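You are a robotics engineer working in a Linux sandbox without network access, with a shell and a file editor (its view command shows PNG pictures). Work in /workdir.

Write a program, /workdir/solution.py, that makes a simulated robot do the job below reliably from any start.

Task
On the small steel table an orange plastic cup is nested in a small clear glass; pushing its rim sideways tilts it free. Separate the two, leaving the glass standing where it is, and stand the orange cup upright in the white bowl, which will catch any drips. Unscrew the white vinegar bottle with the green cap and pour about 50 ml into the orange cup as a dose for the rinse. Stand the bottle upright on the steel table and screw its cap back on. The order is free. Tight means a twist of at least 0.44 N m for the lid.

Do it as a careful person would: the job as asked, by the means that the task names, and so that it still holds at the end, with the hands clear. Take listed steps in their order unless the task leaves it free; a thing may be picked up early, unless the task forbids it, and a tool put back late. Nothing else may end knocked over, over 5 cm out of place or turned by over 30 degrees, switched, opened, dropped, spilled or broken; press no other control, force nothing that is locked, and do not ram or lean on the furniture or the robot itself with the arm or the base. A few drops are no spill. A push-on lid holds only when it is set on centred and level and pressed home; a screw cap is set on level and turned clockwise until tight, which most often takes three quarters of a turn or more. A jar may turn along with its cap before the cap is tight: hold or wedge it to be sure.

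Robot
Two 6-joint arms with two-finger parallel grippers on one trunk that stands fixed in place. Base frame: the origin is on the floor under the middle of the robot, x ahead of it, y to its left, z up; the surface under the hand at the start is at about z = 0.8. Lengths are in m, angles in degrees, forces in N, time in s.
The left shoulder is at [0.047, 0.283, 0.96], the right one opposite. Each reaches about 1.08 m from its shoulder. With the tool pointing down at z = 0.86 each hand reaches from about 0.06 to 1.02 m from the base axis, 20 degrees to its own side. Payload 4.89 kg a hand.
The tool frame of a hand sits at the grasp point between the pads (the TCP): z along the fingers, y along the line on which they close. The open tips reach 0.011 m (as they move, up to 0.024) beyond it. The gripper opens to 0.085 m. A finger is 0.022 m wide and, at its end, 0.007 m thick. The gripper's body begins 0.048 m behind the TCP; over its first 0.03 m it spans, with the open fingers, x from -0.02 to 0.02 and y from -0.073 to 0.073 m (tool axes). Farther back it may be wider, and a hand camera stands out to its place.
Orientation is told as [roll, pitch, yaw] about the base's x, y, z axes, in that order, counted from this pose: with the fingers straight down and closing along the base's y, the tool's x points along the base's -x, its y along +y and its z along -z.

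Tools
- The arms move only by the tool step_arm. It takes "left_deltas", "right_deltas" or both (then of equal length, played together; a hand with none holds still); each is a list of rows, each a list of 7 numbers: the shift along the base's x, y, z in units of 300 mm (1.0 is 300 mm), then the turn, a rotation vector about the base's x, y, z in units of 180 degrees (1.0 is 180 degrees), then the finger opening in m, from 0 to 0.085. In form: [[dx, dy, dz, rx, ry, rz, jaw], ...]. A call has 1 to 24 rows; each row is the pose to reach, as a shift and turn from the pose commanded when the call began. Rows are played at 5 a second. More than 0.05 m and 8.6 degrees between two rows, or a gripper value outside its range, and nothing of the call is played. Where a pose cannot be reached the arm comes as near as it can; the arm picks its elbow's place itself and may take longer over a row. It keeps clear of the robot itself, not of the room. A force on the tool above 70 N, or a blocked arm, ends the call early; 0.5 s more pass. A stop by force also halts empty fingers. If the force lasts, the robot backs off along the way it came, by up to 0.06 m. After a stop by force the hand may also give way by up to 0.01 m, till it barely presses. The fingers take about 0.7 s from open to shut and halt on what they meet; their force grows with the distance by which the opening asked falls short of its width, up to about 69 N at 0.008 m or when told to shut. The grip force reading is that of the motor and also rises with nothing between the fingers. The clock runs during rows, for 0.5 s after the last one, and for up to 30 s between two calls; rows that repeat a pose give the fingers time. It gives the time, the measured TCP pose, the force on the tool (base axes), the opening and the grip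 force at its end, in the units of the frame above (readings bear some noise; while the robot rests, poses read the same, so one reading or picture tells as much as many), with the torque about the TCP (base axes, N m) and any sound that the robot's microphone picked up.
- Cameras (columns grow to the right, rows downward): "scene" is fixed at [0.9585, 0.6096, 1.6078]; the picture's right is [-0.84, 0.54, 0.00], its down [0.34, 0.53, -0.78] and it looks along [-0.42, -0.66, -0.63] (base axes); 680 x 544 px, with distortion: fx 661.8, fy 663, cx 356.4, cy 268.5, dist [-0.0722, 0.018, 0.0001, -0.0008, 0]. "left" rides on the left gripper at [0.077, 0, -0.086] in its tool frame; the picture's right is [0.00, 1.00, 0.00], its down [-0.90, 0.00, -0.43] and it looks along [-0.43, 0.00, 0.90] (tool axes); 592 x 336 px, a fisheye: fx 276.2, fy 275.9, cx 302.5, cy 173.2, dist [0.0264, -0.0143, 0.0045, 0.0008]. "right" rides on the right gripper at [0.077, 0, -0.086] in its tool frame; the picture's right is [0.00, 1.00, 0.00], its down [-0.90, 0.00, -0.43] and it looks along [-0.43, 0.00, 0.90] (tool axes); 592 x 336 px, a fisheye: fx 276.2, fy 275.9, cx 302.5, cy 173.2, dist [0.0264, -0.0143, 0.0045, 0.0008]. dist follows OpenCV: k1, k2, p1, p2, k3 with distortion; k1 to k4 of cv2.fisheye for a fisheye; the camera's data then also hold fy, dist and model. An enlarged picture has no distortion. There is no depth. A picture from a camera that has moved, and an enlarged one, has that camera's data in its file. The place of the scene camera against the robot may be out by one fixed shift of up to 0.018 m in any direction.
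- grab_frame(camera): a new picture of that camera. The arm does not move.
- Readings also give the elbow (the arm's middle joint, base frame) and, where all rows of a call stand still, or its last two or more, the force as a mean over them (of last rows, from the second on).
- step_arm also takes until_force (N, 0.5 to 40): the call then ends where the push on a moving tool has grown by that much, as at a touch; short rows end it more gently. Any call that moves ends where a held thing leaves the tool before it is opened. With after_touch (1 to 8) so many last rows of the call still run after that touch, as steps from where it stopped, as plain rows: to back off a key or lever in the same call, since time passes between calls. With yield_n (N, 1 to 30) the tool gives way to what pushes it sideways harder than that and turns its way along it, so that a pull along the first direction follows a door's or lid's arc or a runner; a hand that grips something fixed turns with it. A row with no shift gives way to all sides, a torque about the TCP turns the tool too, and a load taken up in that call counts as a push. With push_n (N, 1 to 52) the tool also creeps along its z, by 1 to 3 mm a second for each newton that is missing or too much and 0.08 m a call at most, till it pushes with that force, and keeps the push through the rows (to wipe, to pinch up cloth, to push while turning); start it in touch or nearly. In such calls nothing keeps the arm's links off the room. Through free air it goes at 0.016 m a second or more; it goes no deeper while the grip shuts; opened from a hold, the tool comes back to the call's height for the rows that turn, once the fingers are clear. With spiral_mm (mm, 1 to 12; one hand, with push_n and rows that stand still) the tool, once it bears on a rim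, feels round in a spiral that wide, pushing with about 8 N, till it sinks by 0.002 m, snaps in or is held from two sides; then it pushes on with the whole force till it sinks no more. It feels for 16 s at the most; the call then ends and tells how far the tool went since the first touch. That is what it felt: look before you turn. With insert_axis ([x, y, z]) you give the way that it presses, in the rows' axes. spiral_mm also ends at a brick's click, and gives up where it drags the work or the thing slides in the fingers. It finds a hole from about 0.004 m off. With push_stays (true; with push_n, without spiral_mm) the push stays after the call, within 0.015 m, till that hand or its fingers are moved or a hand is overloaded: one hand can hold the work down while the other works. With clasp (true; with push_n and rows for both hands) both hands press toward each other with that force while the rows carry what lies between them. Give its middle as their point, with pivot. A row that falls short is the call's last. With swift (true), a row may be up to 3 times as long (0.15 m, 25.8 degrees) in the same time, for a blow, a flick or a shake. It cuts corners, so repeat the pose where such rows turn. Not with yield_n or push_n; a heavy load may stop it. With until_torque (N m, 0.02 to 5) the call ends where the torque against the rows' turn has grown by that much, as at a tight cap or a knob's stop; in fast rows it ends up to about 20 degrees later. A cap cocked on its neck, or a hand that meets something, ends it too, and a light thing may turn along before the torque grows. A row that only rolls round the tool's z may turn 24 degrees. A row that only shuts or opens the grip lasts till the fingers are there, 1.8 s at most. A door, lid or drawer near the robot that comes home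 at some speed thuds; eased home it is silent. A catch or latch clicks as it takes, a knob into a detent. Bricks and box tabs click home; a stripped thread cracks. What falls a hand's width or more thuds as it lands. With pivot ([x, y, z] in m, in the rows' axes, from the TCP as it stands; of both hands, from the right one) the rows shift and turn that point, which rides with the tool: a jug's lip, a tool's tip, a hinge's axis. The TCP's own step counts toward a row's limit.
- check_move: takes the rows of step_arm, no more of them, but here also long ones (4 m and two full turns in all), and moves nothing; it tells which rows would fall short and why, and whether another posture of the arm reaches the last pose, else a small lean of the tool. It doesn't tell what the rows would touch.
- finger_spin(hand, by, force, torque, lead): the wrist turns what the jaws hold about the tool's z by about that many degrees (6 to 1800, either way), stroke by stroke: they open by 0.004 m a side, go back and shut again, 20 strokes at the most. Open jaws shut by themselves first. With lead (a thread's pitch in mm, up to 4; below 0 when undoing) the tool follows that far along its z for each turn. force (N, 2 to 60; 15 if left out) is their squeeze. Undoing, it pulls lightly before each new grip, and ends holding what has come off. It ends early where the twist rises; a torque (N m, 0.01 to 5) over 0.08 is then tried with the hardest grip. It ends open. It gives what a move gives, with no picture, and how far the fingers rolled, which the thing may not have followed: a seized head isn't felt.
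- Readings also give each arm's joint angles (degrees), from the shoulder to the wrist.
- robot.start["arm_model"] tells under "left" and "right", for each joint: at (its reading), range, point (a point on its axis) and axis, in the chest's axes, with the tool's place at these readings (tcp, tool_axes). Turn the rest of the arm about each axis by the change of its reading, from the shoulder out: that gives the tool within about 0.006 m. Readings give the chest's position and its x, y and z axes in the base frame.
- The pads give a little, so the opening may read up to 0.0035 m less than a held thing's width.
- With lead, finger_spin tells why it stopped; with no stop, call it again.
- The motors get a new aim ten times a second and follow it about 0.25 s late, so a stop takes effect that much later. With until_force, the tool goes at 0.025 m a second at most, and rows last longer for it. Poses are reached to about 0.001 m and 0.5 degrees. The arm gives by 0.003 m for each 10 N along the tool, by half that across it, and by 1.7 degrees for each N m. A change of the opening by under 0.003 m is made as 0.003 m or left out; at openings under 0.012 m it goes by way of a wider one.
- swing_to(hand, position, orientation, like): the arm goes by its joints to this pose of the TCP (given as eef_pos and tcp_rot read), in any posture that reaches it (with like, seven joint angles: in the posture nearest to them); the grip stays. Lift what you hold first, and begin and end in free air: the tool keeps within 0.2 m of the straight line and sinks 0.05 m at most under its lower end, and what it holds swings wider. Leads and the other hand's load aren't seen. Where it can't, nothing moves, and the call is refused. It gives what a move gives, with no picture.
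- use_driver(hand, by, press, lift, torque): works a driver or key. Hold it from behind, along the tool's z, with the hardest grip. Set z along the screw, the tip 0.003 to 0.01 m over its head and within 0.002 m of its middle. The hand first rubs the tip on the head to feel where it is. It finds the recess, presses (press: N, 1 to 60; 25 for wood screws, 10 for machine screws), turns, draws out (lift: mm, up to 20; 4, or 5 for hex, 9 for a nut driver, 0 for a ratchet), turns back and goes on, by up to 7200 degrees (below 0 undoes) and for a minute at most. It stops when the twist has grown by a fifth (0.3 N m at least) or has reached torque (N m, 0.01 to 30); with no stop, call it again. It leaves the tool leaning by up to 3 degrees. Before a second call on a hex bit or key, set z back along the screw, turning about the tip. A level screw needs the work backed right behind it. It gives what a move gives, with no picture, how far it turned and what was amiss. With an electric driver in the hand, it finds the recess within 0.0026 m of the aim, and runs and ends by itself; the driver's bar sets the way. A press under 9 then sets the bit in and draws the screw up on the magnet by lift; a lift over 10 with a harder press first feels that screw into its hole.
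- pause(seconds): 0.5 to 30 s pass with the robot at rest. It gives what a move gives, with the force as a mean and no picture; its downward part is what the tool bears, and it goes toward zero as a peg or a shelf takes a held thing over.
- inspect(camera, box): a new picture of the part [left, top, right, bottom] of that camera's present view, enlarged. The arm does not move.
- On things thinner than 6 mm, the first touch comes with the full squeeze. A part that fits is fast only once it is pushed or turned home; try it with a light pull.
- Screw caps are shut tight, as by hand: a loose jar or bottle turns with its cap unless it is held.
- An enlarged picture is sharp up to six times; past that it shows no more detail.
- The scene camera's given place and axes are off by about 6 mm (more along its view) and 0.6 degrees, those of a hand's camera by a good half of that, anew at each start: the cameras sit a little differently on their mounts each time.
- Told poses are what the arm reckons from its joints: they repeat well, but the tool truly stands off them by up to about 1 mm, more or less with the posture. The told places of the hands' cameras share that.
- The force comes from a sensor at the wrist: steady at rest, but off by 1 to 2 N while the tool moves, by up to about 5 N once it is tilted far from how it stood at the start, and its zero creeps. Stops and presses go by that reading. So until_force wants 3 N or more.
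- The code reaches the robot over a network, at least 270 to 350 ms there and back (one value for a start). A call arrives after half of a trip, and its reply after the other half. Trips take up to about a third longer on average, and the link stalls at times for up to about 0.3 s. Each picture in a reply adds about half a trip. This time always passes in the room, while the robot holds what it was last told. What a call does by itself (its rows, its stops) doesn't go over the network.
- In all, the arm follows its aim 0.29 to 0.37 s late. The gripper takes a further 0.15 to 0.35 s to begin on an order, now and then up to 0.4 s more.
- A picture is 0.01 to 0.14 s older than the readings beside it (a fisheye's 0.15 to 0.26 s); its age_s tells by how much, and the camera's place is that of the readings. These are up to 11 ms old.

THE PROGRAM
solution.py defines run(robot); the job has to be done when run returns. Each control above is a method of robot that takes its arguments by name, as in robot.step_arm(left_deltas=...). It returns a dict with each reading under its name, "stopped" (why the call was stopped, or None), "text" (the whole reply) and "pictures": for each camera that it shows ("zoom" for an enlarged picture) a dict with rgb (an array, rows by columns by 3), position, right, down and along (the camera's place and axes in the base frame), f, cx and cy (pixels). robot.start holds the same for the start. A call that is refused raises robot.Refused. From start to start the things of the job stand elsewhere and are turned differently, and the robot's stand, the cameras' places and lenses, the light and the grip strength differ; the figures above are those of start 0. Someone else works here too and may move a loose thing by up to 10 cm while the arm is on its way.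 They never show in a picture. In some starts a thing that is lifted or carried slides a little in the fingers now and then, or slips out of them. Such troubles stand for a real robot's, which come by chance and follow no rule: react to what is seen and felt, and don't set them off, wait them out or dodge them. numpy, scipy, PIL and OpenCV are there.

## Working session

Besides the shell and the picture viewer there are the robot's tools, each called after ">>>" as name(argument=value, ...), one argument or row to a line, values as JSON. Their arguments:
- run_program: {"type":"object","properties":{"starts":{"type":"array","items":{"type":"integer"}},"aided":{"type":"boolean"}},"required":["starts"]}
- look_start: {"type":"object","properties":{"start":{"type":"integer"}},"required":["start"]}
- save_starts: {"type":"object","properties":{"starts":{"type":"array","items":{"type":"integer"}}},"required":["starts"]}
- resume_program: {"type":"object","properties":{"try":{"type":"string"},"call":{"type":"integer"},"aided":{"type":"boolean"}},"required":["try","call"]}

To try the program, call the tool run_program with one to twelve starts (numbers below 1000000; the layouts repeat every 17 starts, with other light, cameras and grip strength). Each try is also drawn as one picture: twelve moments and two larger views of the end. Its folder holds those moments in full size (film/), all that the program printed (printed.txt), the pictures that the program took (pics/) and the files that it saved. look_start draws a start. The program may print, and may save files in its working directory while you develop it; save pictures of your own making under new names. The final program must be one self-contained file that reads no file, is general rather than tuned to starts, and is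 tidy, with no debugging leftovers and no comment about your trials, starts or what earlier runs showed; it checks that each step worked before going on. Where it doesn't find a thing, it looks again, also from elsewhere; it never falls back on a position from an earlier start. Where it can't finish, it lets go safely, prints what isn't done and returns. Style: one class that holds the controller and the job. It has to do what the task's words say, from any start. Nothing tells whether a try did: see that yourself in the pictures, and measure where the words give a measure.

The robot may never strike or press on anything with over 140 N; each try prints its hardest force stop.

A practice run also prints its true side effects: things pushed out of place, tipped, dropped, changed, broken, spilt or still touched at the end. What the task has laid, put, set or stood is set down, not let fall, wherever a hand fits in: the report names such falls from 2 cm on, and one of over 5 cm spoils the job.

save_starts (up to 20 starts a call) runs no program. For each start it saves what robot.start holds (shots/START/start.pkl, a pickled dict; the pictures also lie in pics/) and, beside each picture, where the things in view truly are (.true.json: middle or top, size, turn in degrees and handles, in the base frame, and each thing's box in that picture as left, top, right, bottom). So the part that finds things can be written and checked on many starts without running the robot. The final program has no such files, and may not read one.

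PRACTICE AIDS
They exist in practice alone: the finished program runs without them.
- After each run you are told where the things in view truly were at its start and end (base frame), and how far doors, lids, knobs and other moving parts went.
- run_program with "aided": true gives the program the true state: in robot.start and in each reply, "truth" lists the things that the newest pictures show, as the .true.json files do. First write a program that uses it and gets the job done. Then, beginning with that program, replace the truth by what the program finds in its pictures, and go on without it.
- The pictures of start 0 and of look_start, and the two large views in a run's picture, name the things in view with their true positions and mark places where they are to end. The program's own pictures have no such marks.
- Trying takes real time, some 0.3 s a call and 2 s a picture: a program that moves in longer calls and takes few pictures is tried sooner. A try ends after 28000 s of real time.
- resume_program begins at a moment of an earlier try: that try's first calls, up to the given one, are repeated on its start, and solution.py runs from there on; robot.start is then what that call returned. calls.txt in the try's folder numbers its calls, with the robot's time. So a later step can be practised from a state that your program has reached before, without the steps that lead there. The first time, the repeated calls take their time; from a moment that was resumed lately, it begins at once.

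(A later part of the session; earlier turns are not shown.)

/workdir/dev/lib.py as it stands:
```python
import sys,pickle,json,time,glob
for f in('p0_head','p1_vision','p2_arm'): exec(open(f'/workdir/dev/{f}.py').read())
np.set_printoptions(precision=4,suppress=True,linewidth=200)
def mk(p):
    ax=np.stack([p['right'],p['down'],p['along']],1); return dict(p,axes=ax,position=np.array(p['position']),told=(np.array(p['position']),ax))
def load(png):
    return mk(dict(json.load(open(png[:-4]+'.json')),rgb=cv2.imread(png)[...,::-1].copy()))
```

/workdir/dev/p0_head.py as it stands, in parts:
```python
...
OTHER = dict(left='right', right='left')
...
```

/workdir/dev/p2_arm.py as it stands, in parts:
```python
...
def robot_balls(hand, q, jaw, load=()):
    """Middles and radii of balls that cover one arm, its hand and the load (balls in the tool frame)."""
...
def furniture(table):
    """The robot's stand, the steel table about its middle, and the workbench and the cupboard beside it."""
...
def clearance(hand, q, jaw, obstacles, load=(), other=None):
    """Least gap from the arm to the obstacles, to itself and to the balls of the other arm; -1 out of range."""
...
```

```bash
cd /workdir; cat > dev/t.py <<'EOF'
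exec(open('dev/lib.py').read())
out=pickle.load(open(glob.glob('runs/014_start1/**/probe.pkl',recursive=True)[0],'rb'))
groups=[('sh',[0,7]),('up',[1,2,3,4,5]),('el',[6,8,9]),('fore',range(10,17)),('wr',range(17,23)),('hand',range(23,46))]
gi={i:n for n,r in groups for i in r}
rows=[];free=0
for hand,q,qo,r,t,selfy in out:
    if r is None: free+=1; continue
    a,ra=robot_balls(hand,q[r],0.085); b,rb=robot_balls(OTHER[hand],qo,0.085); why=t.split(': ')[2].split(';')[0]
    if 'other arm' in why:
        D=np.linalg.norm(a[:,None]-b,axis=-1)-ra[:,None]-rb
        U=[0,1,2,3,4,5,6,7,8,9]; Dn=D.copy(); Dn[U]=9; Dn[:,U]=9; Du=min(D[U].min(),D[:,U].min())
        i,j=np.unravel_index(D.argmin(),D.shape); rows.append((why,round(D.min(),3),gi[i],gi[j],'upper',round(Du,3),'rest',round(Dn.min(),3),r))
    else: rows.append((why,round(clearance(hand,q[r][None],0.085,furniture(np.array([0.6,0.08,0.8]))[-2:])[0],3),q[r].round(0).tolist(),r))
print(len(out),'free',free)
for x in sorted(rows,key=lambda x:(x[0],-x[1])): print(*x)
EOF
python3 dev/t.py | cut -c1-150 | awk '{k=$1$2$3$4$5$6; c[k]++; if(c[k]<=22) print}'
```

```text
300 free 187
the arm would meet the other arm 0.042 hand el upper 0.042 rest 0.19 9
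the arm would meet the other arm 0.041 hand up upper 0.041 rest 0.156 12
the arm would meet the other arm 0.04 hand el upper 0.04 rest 0.17 12
the arm would meet the other arm 0.039 hand el upper 0.039 rest 0.148 12
the arm would meet the other arm 0.035 hand el upper 0.035 rest 0.174 14
the arm would meet the other arm 0.033 hand up upper 0.033 rest 0.056 14
the arm would meet the other arm 0.029 hand el upper 0.029 rest 0.146 16
the arm would meet the other arm 0.026 hand el upper 0.026 rest 0.078 16
the arm would meet the other arm 0.024 hand el upper 0.024 rest 0.053 17
the arm would meet the other arm 0.024 hand el upper 0.024 rest 0.127 16
the arm would meet the other arm 0.023 hand up upper 0.023 rest 0.161 14
the arm would meet the other arm 0.022 hand up upper 0.022 rest 0.17 15
the arm would meet the other arm 0.018 hand el upper 0.018 rest 0.105 19
the arm would meet the other arm 0.017 hand up upper 0.017 rest 0.129 18
the arm would meet the other arm 0.017 hand el upper 0.017 rest 0.118 18
the arm would meet the other arm 0.017 hand sh upper 0.017 rest 0.054 17
the arm would meet the other arm 0.015 hand el upper 0.015 rest 0.051 19
the arm would meet the other arm 0.012 wr el upper 0.012 rest 0.015 17
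the arm would meet the other arm 0.01 hand sh upper 0.01 rest 0.113 19
the arm would meet the other arm 0.005 hand el upper 0.005 rest 0.064 21
the arm would meet the other arm 0.003 wr el upper 0.003 rest 0.032 19
the arm would meet the other arm -0.0 wr el upper -0.0 rest 0.046 20
the arm would meet the robot's body 0.036 [74.0, -8.0, 86.0, 69.0, 88.0, 32.0] 14
the arm would meet the robot's body 0.028 [79.0, -3.0, 85.0, 33.0, 124.0, -93.0] 15
the arm would meet the robot's body 0.02 [-32.0, -57.0, 142.0, 52.0, 53.0, 37.0] 20
the arm would meet the robot's body 0.019 [-1.0, -44.0, 137.0, 52.0, 60.0, 39.0] 18
the arm would meet the robot's body 0.019 [-37.0, -29.0, 130.0, 54.0, 89.0, -48.0] 18
the arm would meet the robot's body 0.014 [18.0, -69.0, 153.0, 99.0, 117.0, 113.0] 19
the arm would meet the robot's body 0.013 [19.0, -50.0, 144.0, 84.0, 96.0, 149.0] 19
the arm would meet the robot's body 0.013 [-9.0, -24.0, 143.0, 80.0, 82.0, 19.0] 18
the arm would meet the robot's body 0.013 [-1.0, -74.0, 152.0, 101.0, 95.0, -62.0] 20
the arm would meet the robot's body 0.012 [-25.0, -1.0, 126.0, 43.0, 76.0, 1.0] 19
the arm would meet the robot's body 0.012 [-13.0, -58.0, 142.0, 84.0, 97.0, 77.0] 15
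the arm would meet the robot's body 0.011 [69.0, -5.0, 149.0, 201.0, 69.0, -41.0] 19
the arm would meet the robot's body 0.01 [30.0, -59.0, 144.0, 83.0, 104.0, 151.0] 19
the arm would meet the robot's body 0.01 [2.0, -25.0, 148.0, 86.0, 131.0, -23.0] 18
the arm would meet the robot's body 0.008 [82.0, -4.0, 110.0, 131.0, 113.0, -28.0] 20
the arm would meet the robot's body 0.008 [-42.0, -21.0, 147.0, 71.0, 55.0, 53.0] 20
the arm would meet the robot's body 0.008 [-10.0, -50.0, 149.0, 75.0, 51.0, -165.0] 18
the arm would meet the robot's body 0.007 [-30.0, -33.0, 135.0, 69.0, 79.0, 89.0] 20
the arm would meet the robot's body 0.006 [4.0, -2.0, 132.0, 64.0, 82.0, 43.0] 20
the arm would meet the robot's body 0.006 [-4.0, -47.0, 136.0, 74.0, 87.0, 110.0] 20
the arm would meet the robot's body 0.005 [-24.0, -55.0, 134.0, 72.0, 85.0, 72.0] 20
the arm would meet the robot's body 0.005 [80.0, 0.0, 128.0, 68.0, 138.0, -65.0] 20
```

```bash
cd /workdir && cat build.sh && wc -l dev/*.py && cat dev/p0_head.py
```

```text
#!/bin/bash
cd /workdir; cat dev/p0_head.py dev/p1_vision.py dev/p2_arm.py dev/p3_ctl.py dev/p4_job.py "$@" > solution.py; python3 -c "import ast;ast.parse(open('solution.py').read())"; wc -l solution.py
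    75 dev/base.py
    20 dev/e1.py
    25 dev/e2.py
    22 dev/e3.py
    24 dev/e4.py
    18 dev/e5.py
    34 dev/e6.py
     7 dev/lib.py
    82 dev/mock.py
    66 dev/p0_head.py
   201 dev/p1_vision.py
   256 dev/p2_arm.py
   419 dev/p3_ctl.py
   478 dev/p4_job.py
    59 dev/p9_log.py
    12 dev/prof.py
    21 dev/room.py
    15 dev/t.py
    15 dev/tc.py
    10 dev/tp.py
    25 dev/tv.py
  1884 total
"""Dose about 50 ml of vinegar into the orange cup, which is stood in the white bowl, and cap the bottle again.

Lengths are in m and angles in degrees, in the robot's base frame. A pose is a pair (position, rotation matrix).
"""
import itertools

import cv2
import numpy as np
from scipy.optimize import least_squares
from scipy.spatial.transform import Rotation

UP = np.array([0.0, 0.0, 1.0])
TOOL_DOWN = np.diag([-1.0, 1.0, -1.0])
MIRROR = np.diag([1.0, -1.0, 1.0])
HANDS = ('left', 'right')
OTHER = dict(left='right', right='left')
OPEN = 0.085
ABOVE_FINGERS = [106, 0, 486, 240]    # this part of a hand camera's view, enlarged, is better exposed than the whole

STAND_CUP = 'stand the orange cup in the bowl'
POUR = 'pour the dose'
CLOSE_BOTTLE = 'stand the bottle up and screw its cap tight'

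TABLE_Z = 0.8
TABLE_HALF = np.array([0.34, 0.19])

# Round things are stacks of rings: (height over the thing's reference point, radius).
CUP = ((0.0, 0.0313), (-0.070, 0.0235))                            # from the middle of the rim
CAP = ((0.011, 0.0178), (0.0098, 0.018), (-0.011, 0.018))          # from the middle of the cap
COLLAR = ((0.0008, 0.0179), (-0.0008, 0.0179))                     # the green ring that stays on the neck
CAP_ON_BOTTLE = CAP + ((-0.0152, 0.0179),)
CUP_HEIGHT = 0.070
NESTED_RIM_Z = TABLE_Z + 0.078
STOOD_RIM_Z = TABLE_Z + 0.074
BOWL_RIM = (TABLE_Z + 0.053, 0.063)
CUP_RADIUS = 0.0305
MUG_RIM = (TABLE_Z + 0.075, 0.0355)
CAP_Z = TABLE_Z + 0.200
SEATED_CAP_Z = TABLE_Z + 0.204
GRIP_HEIGHT = 0.110
COLLAR_HEIGHT = 0.185
MOUTH_HEIGHT = 0.208
MOUTH_RADIUS = 0.014


def unit(v):
    return v / np.linalg.norm(v)


def heading(azimuth):
    a = np.radians(azimuth)
    return np.array([np.cos(a), np.sin(a), 0.0])


def turn(axis, angle):
    return Rotation.from_rotvec(unit(np.asarray(axis, float)) * np.radians(angle)).as_matrix()


def at_height(p, z):
    return np.array([p[0], p[1], z])


def apart(a, b):
    """Distance of two places, seen from above."""
    return float(np.hypot(a[0] - b[0], a[1] - b[1]))
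```

```bash
cd /workdir && cat dev/p1_vision.py
```

```text
# ---------------------------------------------------------------- pictures

def project(view, points):
    """Pixels of base-frame points in a picture; points behind the camera land far outside it."""
    x, y, z = np.moveaxis((points - view['position']) @ view['axes'], -1, 0)
    k = view.get('dist')
    if view.get('model') == 'fisheye':
        r = np.maximum(np.hypot(x, y), 1e-9)
        a = np.minimum(np.arctan2(r, z), 1.5)
        scale = a * (1 + k[0] * a ** 2 + k[1] * a ** 4 + k[2] * a ** 6 + k[3] * a ** 8) / r
        u, v = x * scale, y * scale
    else:
        u, v = x / np.maximum(z, 1e-6), y / np.maximum(z, 1e-6)
        if view.get('model') == 'radial':
            r2 = np.minimum(u * u + v * v, 2.0)
            scale = 1 + k[0] * r2 + k[1] * r2 ** 2 + k[4] * r2 ** 3
            u, v = (u * scale + 2 * k[2] * u * v + k[3] * (r2 + 2 * u * u),
                    v * scale + k[2] * (r2 + 2 * v * v) + 2 * k[3] * u * v)
    return np.stack([view['cx'] + view['f'] * u, view['cy'] + view.get('fy', view['f']) * v], -1)


def sight_line(view, pixel):
    """Unit direction in which a pixel looks."""
    lens = np.array([[view['f'], 0, view['cx']], [0, view.get('fy', view['f']), view['cy']], [0, 0, 1]])
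    spot = np.array([[pixel]], float)
    if view.get('model') == 'fisheye':
        flat = cv2.fisheye.undistortPoints(spot, lens, np.asarray(view['dist'], float))
    else:
        flat = cv2.undistortPoints(spot, lens, np.asarray(view.get('dist', np.zeros(5)), float))
    return unit(view['axes'] @ np.append(flat[0, 0], 1.0))


def onto_level(view, point, z):
    """Where the line from the camera through a point meets the height z."""
    way = point - view['position']
    return view['position'] + way * (z - view['position'][2]) / way[2]


def corrected(view, error):
    """The picture with its camera's told place and axes put right by (shift, turn) in the camera's axes."""
    position, axes = view['told']
    return dict(view, position=position + axes @ error[:3], axes=axes @ Rotation.from_rotvec(error[3:]).as_matrix())


def resample(view, image, points):
    """Values of an image at a grid of base-frame points, and which of them lie in the picture."""
    uv = np.clip(project(view, points), -1e4, 1e4).astype(np.float32)
    rows, columns = image.shape[:2]
    inside = (uv[..., 0] > 1) & (uv[..., 0] < columns - 2) & (uv[..., 1] > 1) & (uv[..., 1] < rows - 2)
    return cv2.remap(image, uv[..., 0], uv[..., 1], cv2.INTER_LINEAR, borderMode=cv2.BORDER_REPLICATE), inside


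def level_grid(centre, half, step, z):
    x, y = (c + np.arange(-round(h / step), round(h / step) + 1) * step for c, h in zip(centre[:2], half))
    return np.stack([*np.meshgrid(x, y, indexing='ij'), np.full((len(x), len(y)), z)], -1)


def colour_mask(view, colour):
    smooth = cv2.GaussianBlur(view['rgb'], (0, 0), 0.7 if 'model' in view else 1.2)
    hue, saturation, value = cv2.split(cv2.cvtColor(smooth, cv2.COLOR_RGB2HSV))
    if colour == 'orange':
        mask = ((hue < 14) | (hue > 175)) & (saturation > 140) | (hue < 27) & (saturation > 150)
        return (mask & (value > 35)).astype(np.uint8)
    return ((hue > 28) & (hue < 54) & (saturation > 80) & (value > 24)).astype(np.uint8)


def blobs(view, colour, least=25):
    """Outlines of the patches of one colour, as arrays of pixels."""
    outlines, _ = cv2.findContours(colour_mask(view, colour), cv2.RETR_EXTERNAL, cv2.CHAIN_APPROX_NONE)
    return [outline[:, 0] for outline in outlines if cv2.contourArea(outline) >= least]


def ring_points(rings, centre, axis=UP, count=48):
    first = unit(np.cross(axis, [0.6, 0.8, 0.0] if abs(axis[2]) > 0.5 else UP))
    angles = np.linspace(0, 2 * np.pi, count, endpoint=False)[:, None]
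    circle = np.cos(angles) * first + np.sin(angles) * np.cross(axis, first)
    return np.concatenate([centre + height * axis + radius * circle for height, radius in rings])


def fit_outline(view, outline, rings, centre, axis=UP, hinge=None):
    """Fit the silhouette of a round thing to the outline of a patch.

    The thing's place is free, and so is its turn about hinge if that is given. Returns its reference point,
    its axis and the share of its silhouette that the outline bears out.
    """
    rows, columns = view['rgb'].shape[:2]
    hull = cv2.convexHull(outline)
    outline = outline[::max(1, len(outline) // 400)]
    edge = np.array([p for p in outline.astype(float)
                     if cv2.pointPolygonTest(hull, (p[0], p[1]), True) < 2.5
                     and 1 < p[0] < columns - 2 and 1 < p[1] < rows - 2])
    if len(edge) < 12:
        return centre, axis, 0.0
    angles = np.linspace(0, 2 * np.pi, 120, endpoint=False)
    normals = np.stack([np.cos(angles), np.sin(angles)])
    reach = edge @ normals + 0.5
    pixel = np.linalg.norm(centre - view['position']) / view['f']

    def placed(x):
        return centre + x[:3] * 0.01, axis if hinge is None else turn(hinge, x[3] * 10) @ axis

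    def gaps(x):
        return reach - (project(view, ring_points(rings, *placed(x))) @ normals).max(0)

    def misfit(x):
        return np.append(gaps(x).max(1), x * 0.002 / pixel * 0.05)

    x = np.zeros(3 if hinge is None else 4)
    fine = max(0.0003 / pixel, 0.6)
    for scale in (8 * fine, 3 * fine, fine):
        x = least_squares(misfit, x, loss='cauchy', f_scale=scale, diff_step=None, max_nfev=25).x
    borne = (np.abs(gaps(x).max(0)) < 2 * fine).mean()
    return (*placed(x), float(borne))


def find_coloured(view, colour, rings, z, accept):
    """The best upright match of a coloured round thing whose reference point is at the height z, or None.

    accept(place) tells where the thing may be. Gives its place, and its place as told by its size alone.
    """
    best = None
    middle = np.mean([height for height, _ in rings])
    girth = 2 * max(radius for _, radius in rings)
    for outline in blobs(view, colour):
        spot, size = cv2.minEnclosingCircle(outline)
        way = sight_line(view, spot)
        if way[2] > -0.1:
            continue
        guess = onto_level(view, view['position'] + way, z + middle) - middle * UP
        distance = np.linalg.norm(guess - view['position'])
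        if not (0.5 < 2 * size * distance / view['f'] / girth < 2.4 and accept(guess)):
            continue
        free, _, borne = fit_outline(view, outline, rings, guess)
        place = onto_level(view, free + middle * UP, z + middle) - middle * UP
        off_size = np.linalg.norm(place - free) / distance
        score = borne - 2 * off_size
        if borne > 0.45 and off_size < 0.16 and accept(place) and (best is None or score > best['score']):
            best = dict(place=place, free=free, score=score, view=view)
    return best


def rim_scores(view, grid, radius, orange=True):
    """For each point of a level grid, how well the picture shows a round edge of that radius about it.

    The edges of orange things count only with orange.
    """
    step = grid[1, 0, 0] - grid[0, 0, 0]
    per_step = step * view['f'] / np.linalg.norm(grid.mean((0, 1)) - view['position'])
    grey = cv2.cvtColor(view['rgb'], cv2.COLOR_RGB2GRAY).astype(np.float32)
    flat, inside = resample(view, cv2.GaussianBlur(grey, (0, 0), max(0.5, 0.5 * per_step)), grid)
    along_x, along_y = cv2.Scharr(flat, cv2.CV_32F, 0, 1) / 32, cv2.Scharr(flat, cv2.CV_32F, 1, 0) / 32
    weight = inside / (along_x ** 2 + along_y ** 2 + 3.0 ** 2)
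    if not orange:
        weight *= cv2.dilate(resample(view, colour_mask(view, 'orange'), grid)[0], np.ones((7, 7))) == 0
    span = int(radius / step) + 4
    x, y = np.mgrid[-span:span + 1, -span:span + 1] * step
    band = np.exp(-0.5 * ((np.hypot(x, y) - radius) / max(0.7 * step, 0.001)) ** 2)
    band /= band.sum()
    twice = 2 * np.arctan2(y, x)
    parts = (((along_x ** 2 - along_y ** 2) * weight, np.cos(twice)), (2 * along_x * along_y * weight, np.sin(twice)))
    return sum(cv2.filter2D(field.astype(np.float32), -1, (band * wave).astype(np.float32),
                            borderType=cv2.BORDER_CONSTANT) for field, wave in parts)


def mouth_scores(view, grid, radius):
    """For each point of a level grid, how far it looks like the middle of the cup's mouth: orange, with none beyond."""
    step = grid[1, 0, 0] - grid[0, 0, 0]
    flat, inside = resample(view, colour_mask(view, 'orange').astype(np.float32), grid)
    span = int((radius + 0.012) / step)
    x, y = np.mgrid[-span:span + 1, -span:span + 1] * step

    def share(part):
        return cv2.filter2D(flat * inside, -1, (part / part.sum()).astype(np.float32), borderType=cv2.BORDER_CONSTANT)

    within = share(np.hypot(x, y) < radius - 0.003)
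    away = unit((peak(within, grid)[0] - view['position'])[:2])
    beyond = (np.abs(np.hypot(x, y) - radius - 0.007) < 0.005) & (x * away[0] + y * away[1] > 0.4 * radius)
    return within - share(beyond)


def peak(scores, grid):
    index = np.unravel_index(np.argmax(scores), scores.shape)
    return grid[index].copy(), float(scores[index])


def find_table(views):
    """Middle of the steel top: the rectangle of its size that is colourless inside and coloured or dark outside."""
    step = 0.005
    grid = level_grid((0.6, 0.0), (0.65, 0.6), step, TABLE_Z)
    steel = 0.0
    for view in views:
        rgb, inside = resample(view, view['rgb'].astype(np.float32), grid)
        top, low = rgb.max(-1), rgb.min(-1)
        steel = steel + inside * np.where(top > 50, np.clip((0.2 - (top - low) / (top + 1)) / 0.08, -1, 1), -0.3)
    beyond = np.abs(level_grid((0, 0), TABLE_HALF + 0.04, step, 0)[..., :2]) - TABLE_HALF
    outside = beyond.max(-1)
    kernel = np.where(outside > 0, -1.0, np.where(outside > -0.04, 1.0, 0.2))
    scores = cv2.filter2D(steel.astype(np.float32), -1, kernel.astype(np.float32), borderType=cv2.BORDER_CONSTANT)
    return peak(scores, grid)[0]
```

```bash
cd /workdir && cat dev/p2_arm.py
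```

```text
# ---------------------------------------------------------------- arms and the room
# The left arm is the mirror image of the right one. Joint sets have six angles, from the shoulder to the wrist.

SHOULDER = np.array([0.06, -0.42, 0.96])
UPPER_ARM, FOREARM, WRIST_SIDE, WRIST_LINK, TOOL_LENGTH = 0.425, 0.392, 0.134, 0.100, 0.242
JOINT_LOW = np.array([-120.0, -85.0, 12.0, -60.0, -160.0, -170.0])
JOINT_HIGH = np.array([120.0, 100.0, 156.0, 267.0, 160.0, 170.0])
WRIST_BEND = 14.0   # the wrist stays this far from its stretched, singular posture


def dot(a, b):
    return (a * b).sum(-1)


def arm_joints(hand, p, rot, wrist):
    """Joint sets for arrays of poses, with the wrist bent to the side `wrist` (1 or -1); NaN where there is none."""
    if hand == 'left':
        p, rot = p @ MIRROR, MIRROR @ rot @ MIRROR
    tool_x, tool_z = rot[..., 0], rot[..., 2]
    v = p - TOOL_LENGTH * tool_z - SHOULDER
    with np.errstate(invalid='ignore', divide='ignore'):
        pan = np.arctan2(v[..., 1], v[..., 0]) - np.arcsin(WRIST_SIDE / np.hypot(v[..., 0], v[..., 1]))
        out = np.stack([np.cos(pan), np.sin(pan), 0 * pan], -1)
        inward = np.cross(UP, out)
        bend = wrist * np.arccos(np.clip(dot(tool_z, inward), -1, 1))
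        link = np.cross(tool_z, inward) / np.sin(bend)[..., None]
        v = v - WRIST_LINK * link
        far, high = dot(v, out), v[..., 2]
        elbow = np.arccos((far ** 2 + high ** 2 - UPPER_ARM ** 2 - FOREARM ** 2) / (2 * UPPER_ARM * FOREARM))
        lift = np.arctan2(far, high) - np.arctan2(FOREARM * np.sin(elbow), UPPER_ARM + FOREARM * np.cos(elbow))
        nod = np.radians((np.degrees(lift + elbow - np.arctan2(dot(link, out), link[..., 2])) + 166) % 360 - 76)
        roll = np.arctan2(dot(np.cross(-link, tool_x), tool_z), dot(-link, tool_x))
    return np.degrees(np.stack([pan, lift, elbow, nod, bend, roll], -1))


def in_range(q):
    return ((q > JOINT_LOW) & (q < JOINT_HIGH)).all(-1) & (np.abs(q[..., 4]) > WRIST_BEND)


def arm_chain(hand, q):
    """Tool poses for an array of joint sets, and the points and directions along the arm."""
    pan, lift, elbow, nod, bend, roll = np.moveaxis(np.radians(q)[..., None], -2, 0)
    out = np.concatenate([np.cos(pan), np.sin(pan), 0 * pan], -1)
    inward = np.cross(UP, out)

    def leaning(angle):
        return np.sin(angle) * out + np.cos(angle) * UP

    at_elbow = SHOULDER + UPPER_ARM * leaning(lift)
    at_wrist = at_elbow + FOREARM * leaning(lift + elbow)
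    link = leaning(lift + elbow - nod + np.pi / 2)
    tool_z = np.cos(bend) * inward + np.sin(bend) * np.cross(inward, link)
    tool_x = -np.cos(roll) * link - np.sin(roll) * np.cross(tool_z, link)
    p = at_wrist + WRIST_SIDE * inward + WRIST_LINK * link + TOOL_LENGTH * tool_z
    rot = np.stack([tool_x, np.cross(tool_z, tool_x), tool_z], -1)
    chain = [SHOULDER + 0 * out, at_elbow, at_wrist, inward, link]
    if hand == 'left':
        return p @ MIRROR, MIRROR @ rot @ MIRROR, [c @ MIRROR for c in chain]
    return p, rot, chain


def hand_balls(jaw):
    """Balls (x, y, z, radius) in the tool frame that cover the hand, with its camera and the box opposite."""
    pad = jaw / 2 + 0.007
    tips = 0.011 + 0.17 * min(OPEN - jaw, 0.06)
    balls = [(0, 0, -0.070, 0.024), (0, 0, -0.108, 0.041), (0, 0, -0.150, 0.041), (0, 0, -0.195, 0.041),
             (0, 0, -0.260, 0.049), (0.083, 0, -0.099, 0.022), (0.055, 0, -0.108, 0.014)]
    for side in (1, -1):
        balls += [(0, side * pad, tips - 0.009, 0.012), (0, side * pad, tips - 0.026, 0.013),
                  (0, side * (pad + 0.010), tips - 0.043, 0.016), (0, side * (0.5 * pad + 0.036), -0.052, 0.017),
                  (0, side * (0.4 * pad + 0.035), -0.076, 0.018), (0, side * 0.024, -0.068, 0.021),
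                  (-0.050, side * 0.009, -0.078, 0.021), (-0.050, side * 0.009, -0.100, 0.021)]
    return np.array(balls)


ARM_BALLS = 23   # so many balls of robot_balls lie on the arm; the hand's and its load's follow


def robot_balls(hand, q, jaw, load=()):
    """Middles and radii of balls that cover one arm, its hand and the load (balls in the tool frame)."""
    p, rot, (shoulder, elbow, wrist, inward, link) = arm_chain(hand, q)
    balls = [(shoulder + s * (elbow - shoulder) + 0.138 * inward, 0.066 if s in (0, 1) else 0.052)
             for s in np.linspace(0, 1, 7)]
    balls += [(shoulder, 0.07), (elbow + 0.06 * inward, 0.062)]
    balls += [(elbow + s * (wrist - elbow) + 0.007 * inward, 0.062 if s == 0 else 0.046) for s in np.linspace(0, 1, 9)]
    balls += [(wrist - 0.022 * inward, 0.050), (wrist + 0.07 * inward, 0.042)]
    balls += [(wrist + WRIST_SIDE * inward + s * link, 0.047) for s in (-0.026, 0.025, 0.075)]
    own = np.concatenate([hand_balls(jaw), np.reshape(load, (-1, 4))])
    on_tool = p[..., None, :] + own[:, :3] @ np.swapaxes(rot, -1, -2)
    return (np.concatenate([np.stack([middle for middle, _ in balls], -2), on_tool], -2),
            np.concatenate([[radius for _, radius in balls], own[:, 3]]))


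def box(low, high):
    low, high = np.array(low, float), np.array(high, float)
    return 'box', (low + high) / 2, (high - low) / 2


def post(place, radius, top):
    return 'post', at_height(place, top), radius


def furniture(table):
    """The robot's stand, the steel table about its middle, and the workbench and the cupboard beside it."""
    at = at_height(table, 0.0)
    beside = [((-0.40, -2.0, 0), (0.43, -0.225, 0.865)),     # workbench
              ((-0.01, -0.47, 0), (0.25, -0.35, 0.885)),     # press: foot, frame, lever
              ((0.02, -0.445, 0), (0.23, -0.375, 1.10)),
              ((-0.09, -0.43, 1.06), (0.05, -0.39, 1.175)),
              ((0.35, -2.0, 0), (0.43, -0.25, 1.12)),        # the bench's back board
              ((-1.0, 0.82, 0), (1.5, 2.0, 0.95))]           # cupboard
    return ([box(at + low, at + high) for low, high in beside]
            + [post(at + (0.29, -0.30, 0), 0.055, 1.125), post(at + (0.39, -0.21, 0), 0.03, 0.96),
               box((-0.18, -0.58, 0), (0.18, 0.58, 0.805)), post((-0.11, 0.0), 0.04, 2.0)])


def table_top(table):
    return box(at_height(table[:2] - TABLE_HALF - 0.01, 0.0), at_height(table[:2] + TABLE_HALF + 0.01, TABLE_Z))


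def distance_to(obstacle, points):
    kind, middle, size = obstacle
    v = points - middle
    if kind == 'box':
        beyond = np.abs(v) - size
    else:
        beyond = np.stack([np.hypot(v[..., 0], v[..., 1]) - size, v[..., 2]], -1)
    return np.linalg.norm(np.maximum(beyond, 0), axis=-1) + np.minimum(beyond.max(-1), 0)


def ball_gaps(a, a_radii, b, b_radii):
    """Least gap between two sets of balls, for each of an array of postures."""
    squares = dot(a, a)[..., :, None] + dot(b, b)[..., None, :] - 2 * a @ np.swapaxes(b, -1, -2)
    return (np.sqrt(np.maximum(squares, 0)) - a_radii[:, None] - b_radii).min((-1, -2))


def clearance(hand, q, jaw, obstacles, load=(), other=None):
    """Least gap from the arm to the obstacles, to itself and to the balls of the other arm; -1 out of range."""
    valid = in_range(q)
    gaps = np.full(valid.shape, -1.0)
    if not valid.any():
        return gaps
    middles, radii = robot_balls(hand, q[valid], jaw, load)
    gap = ball_gaps(middles[:, ARM_BALLS:], radii[ARM_BALLS:], middles[:, :16], radii[:16]) - 0.005
    gap = np.minimum(gap, ball_gaps(middles[:, 20:ARM_BALLS], radii[20:ARM_BALLS], middles[:, :8], radii[:8]))
    for obstacle in obstacles:
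        gap = np.minimum(gap, (distance_to(obstacle, middles[:, 1:]) - radii[1:]).min(-1))
    if other is not None:
        gap = np.minimum(gap, ball_gaps(middles, radii, *other))
    gaps[valid] = gap
    return gaps


def pointing(azimuth, dip, roll=0.0):
    """Tool axes with the fingers pointing to an azimuth, dipped below level, the camera on top unless rolled."""
    z = np.cos(np.radians(dip)) * heading(azimuth) - np.sin(np.radians(dip)) * UP
    y = -heading(azimuth + 90)
    return np.stack([np.cross(y, z), y, z], -1) @ turn(UP, roll)


def between(start, goal, shift=0.02, angle=5.0):
    """Poses along the straight line and the shortest turn from start to goal, both included, as two arrays."""
    spin = Rotation.from_matrix(goal[1] @ start[1].T).as_rotvec()
    count = int(max(np.linalg.norm(goal[0] - start[0]) / shift, np.degrees(np.linalg.norm(spin)) / angle)) + 2
    s = np.linspace(0, 1, count)[:, None]
    return start[0] + s * (goal[0] - start[0]), Rotation.from_rotvec(s * spin).as_matrix() @ start[1]


def joined(*paths):
    return tuple(np.concatenate(part) for part in zip(*paths))


def overhead(dips, azimuths=range(0, 360, 15)):
    """Tool axes for work from above, with the closing line level, and how far each leans from the vertical."""
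    chosen = [(azimuth, dip, roll) for dip in dips for azimuth in azimuths for roll in ((0,) if dip == 90 else (0, 180))]
    return np.array([pointing(*c) for c in chosen]), np.array([90.0 - c[1] for c in chosen])


def righted(rot, axis):
    """The tool axes rot, turned the least so that a held thing's axis (tool frame) stands vertical."""
    lean = np.cross(rot @ axis, UP)
    size = np.maximum(np.linalg.norm(lean, axis=-1, keepdims=True), 1e-9)
    return Rotation.from_rotvec(lean / size * np.arctan2(size, (rot @ axis)[..., 2:])).as_matrix() @ rot


def stack_balls(origin, axis, stack):
    return np.array([(*(origin + height * axis), radius) for height, radius in stack])


# ---------------------------------------------------------------- pouring

BOTTLE_BALLS = ((0.026, 0.036), (0.062, 0.034), (0.095, 0.034), (0.126, 0.034), (0.162, 0.023), (0.194, 0.018))
CUP_BALLS = ((-0.020, 0.034), (-0.048, 0.028))
CAP_BALLS = ((0.0, 0.021),)
CUP_FLOOR = (0.067, 0.0213)    # depth under the rim and radius, inside
CUP_MOUTH = 0.0293
DRY_TILT = 44.0                # nothing runs out of the bottle up to this tilt
TILTS = np.array([0, 15, 30, DRY_TILT, 55, 65, 75, 82, 90, 98, 106])


def lip_height(tilt):
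    """The lowest height of the lip over the cup at which the bottle clears the cup, the bowl and the table."""
    along = np.linspace(0, MOUTH_HEIGHT, 53)
    bulge = np.interp(along, [0, 0.02, 0.028, 0.075], [MOUTH_RADIUS, 0.017, 0.017, 0.033]) - MOUTH_RADIUS
    sin, cos = np.sin(np.radians(tilt)), np.cos(np.radians(tilt))
    under = np.interp(along * sin - bulge * cos, [0.034, 0.046, 0.072, 0.085],
                      [STOOD_RIM_Z, BOWL_RIM[0], BOWL_RIM[0], TABLE_Z + 0.008])
    return max(float((under + along * cos + bulge * sin).max()) + 0.015, STOOD_RIM_Z + 0.021)


def pour_poses(cup, towards, upright, mouth, tilts):
    """Tool poses that tip the bottle to an azimuth by each of the tilts; from DRY_TILT on, its lip is over the cup.

    upright holds the tool axes with the bottle vertical, and mouth is the middle of its mouth in the tool frame.
    """
    ahead = heading(towards)
    tips = Rotation.from_rotvec(np.radians(tilts)[:, None] * np.cross(UP, ahead)).as_matrix()
    lips = np.array([at_height(cup, lip_height(tilt)) - np.interp(tilt, [0, DRY_TILT], [0.075, 0.002]) * ahead
                     for tilt in tilts])
    rot = tips @ upright[..., None, :, :]
    return lips - MOUTH_RADIUS * tips @ ahead - rot @ mouth, rot


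def wall_radius(level):
    return CUP_FLOOR[1] + (CUP_MOUTH - CUP_FLOOR[1]) * level / CUP_FLOOR[0]


def millilitres(level):
    low, high = CUP_FLOOR[1], wall_radius(level)
    return np.pi * level * (low * low + low * high + high * high) / 3 * 1e6


def wall_greyness(view, rim):
    """How grey the far inner wall of the cup looks, by level (rows) and angle; and the levels."""
    levels = np.arange(-0.006, 0.048, 0.00025)
    away = rim - view['position']
    angles = np.arctan2(away[1], away[0]) + np.radians(np.linspace(-45, 45, 41))
    radii = wall_radius(levels)[:, None]
    wall = rim + np.stack([radii * np.cos(angles), radii * np.sin(angles),
                           (levels - CUP_FLOOR[0])[:, None] + 0 * angles], -1)
    rgb, _ = resample(view, cv2.GaussianBlur(view['rgb'], (0, 0), 1.5).astype(np.float32), wall)
    return rgb[..., 2] / (rgb[..., 0] + 10), levels


def liquid_in_cup(view, empty, rim):
    """Millilitres in the cup: the vinegar greys the orange wall up to its level. empty shows the dry cup."""
    now, levels = wall_greyness(view, rim)
    change = np.median(now - wall_greyness(empty, rim)[0], axis=1)
    span = 12
    steps = np.convolve(change, np.repeat([-1.0, 0.0, 1.0], [span, 1, span]) / span, 'valid')
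    best = int(np.argmax(steps))
    if steps[best] < 0.05:
        return 0.0
    return max(float(millilitres(levels[best + span])), 1.0)
```

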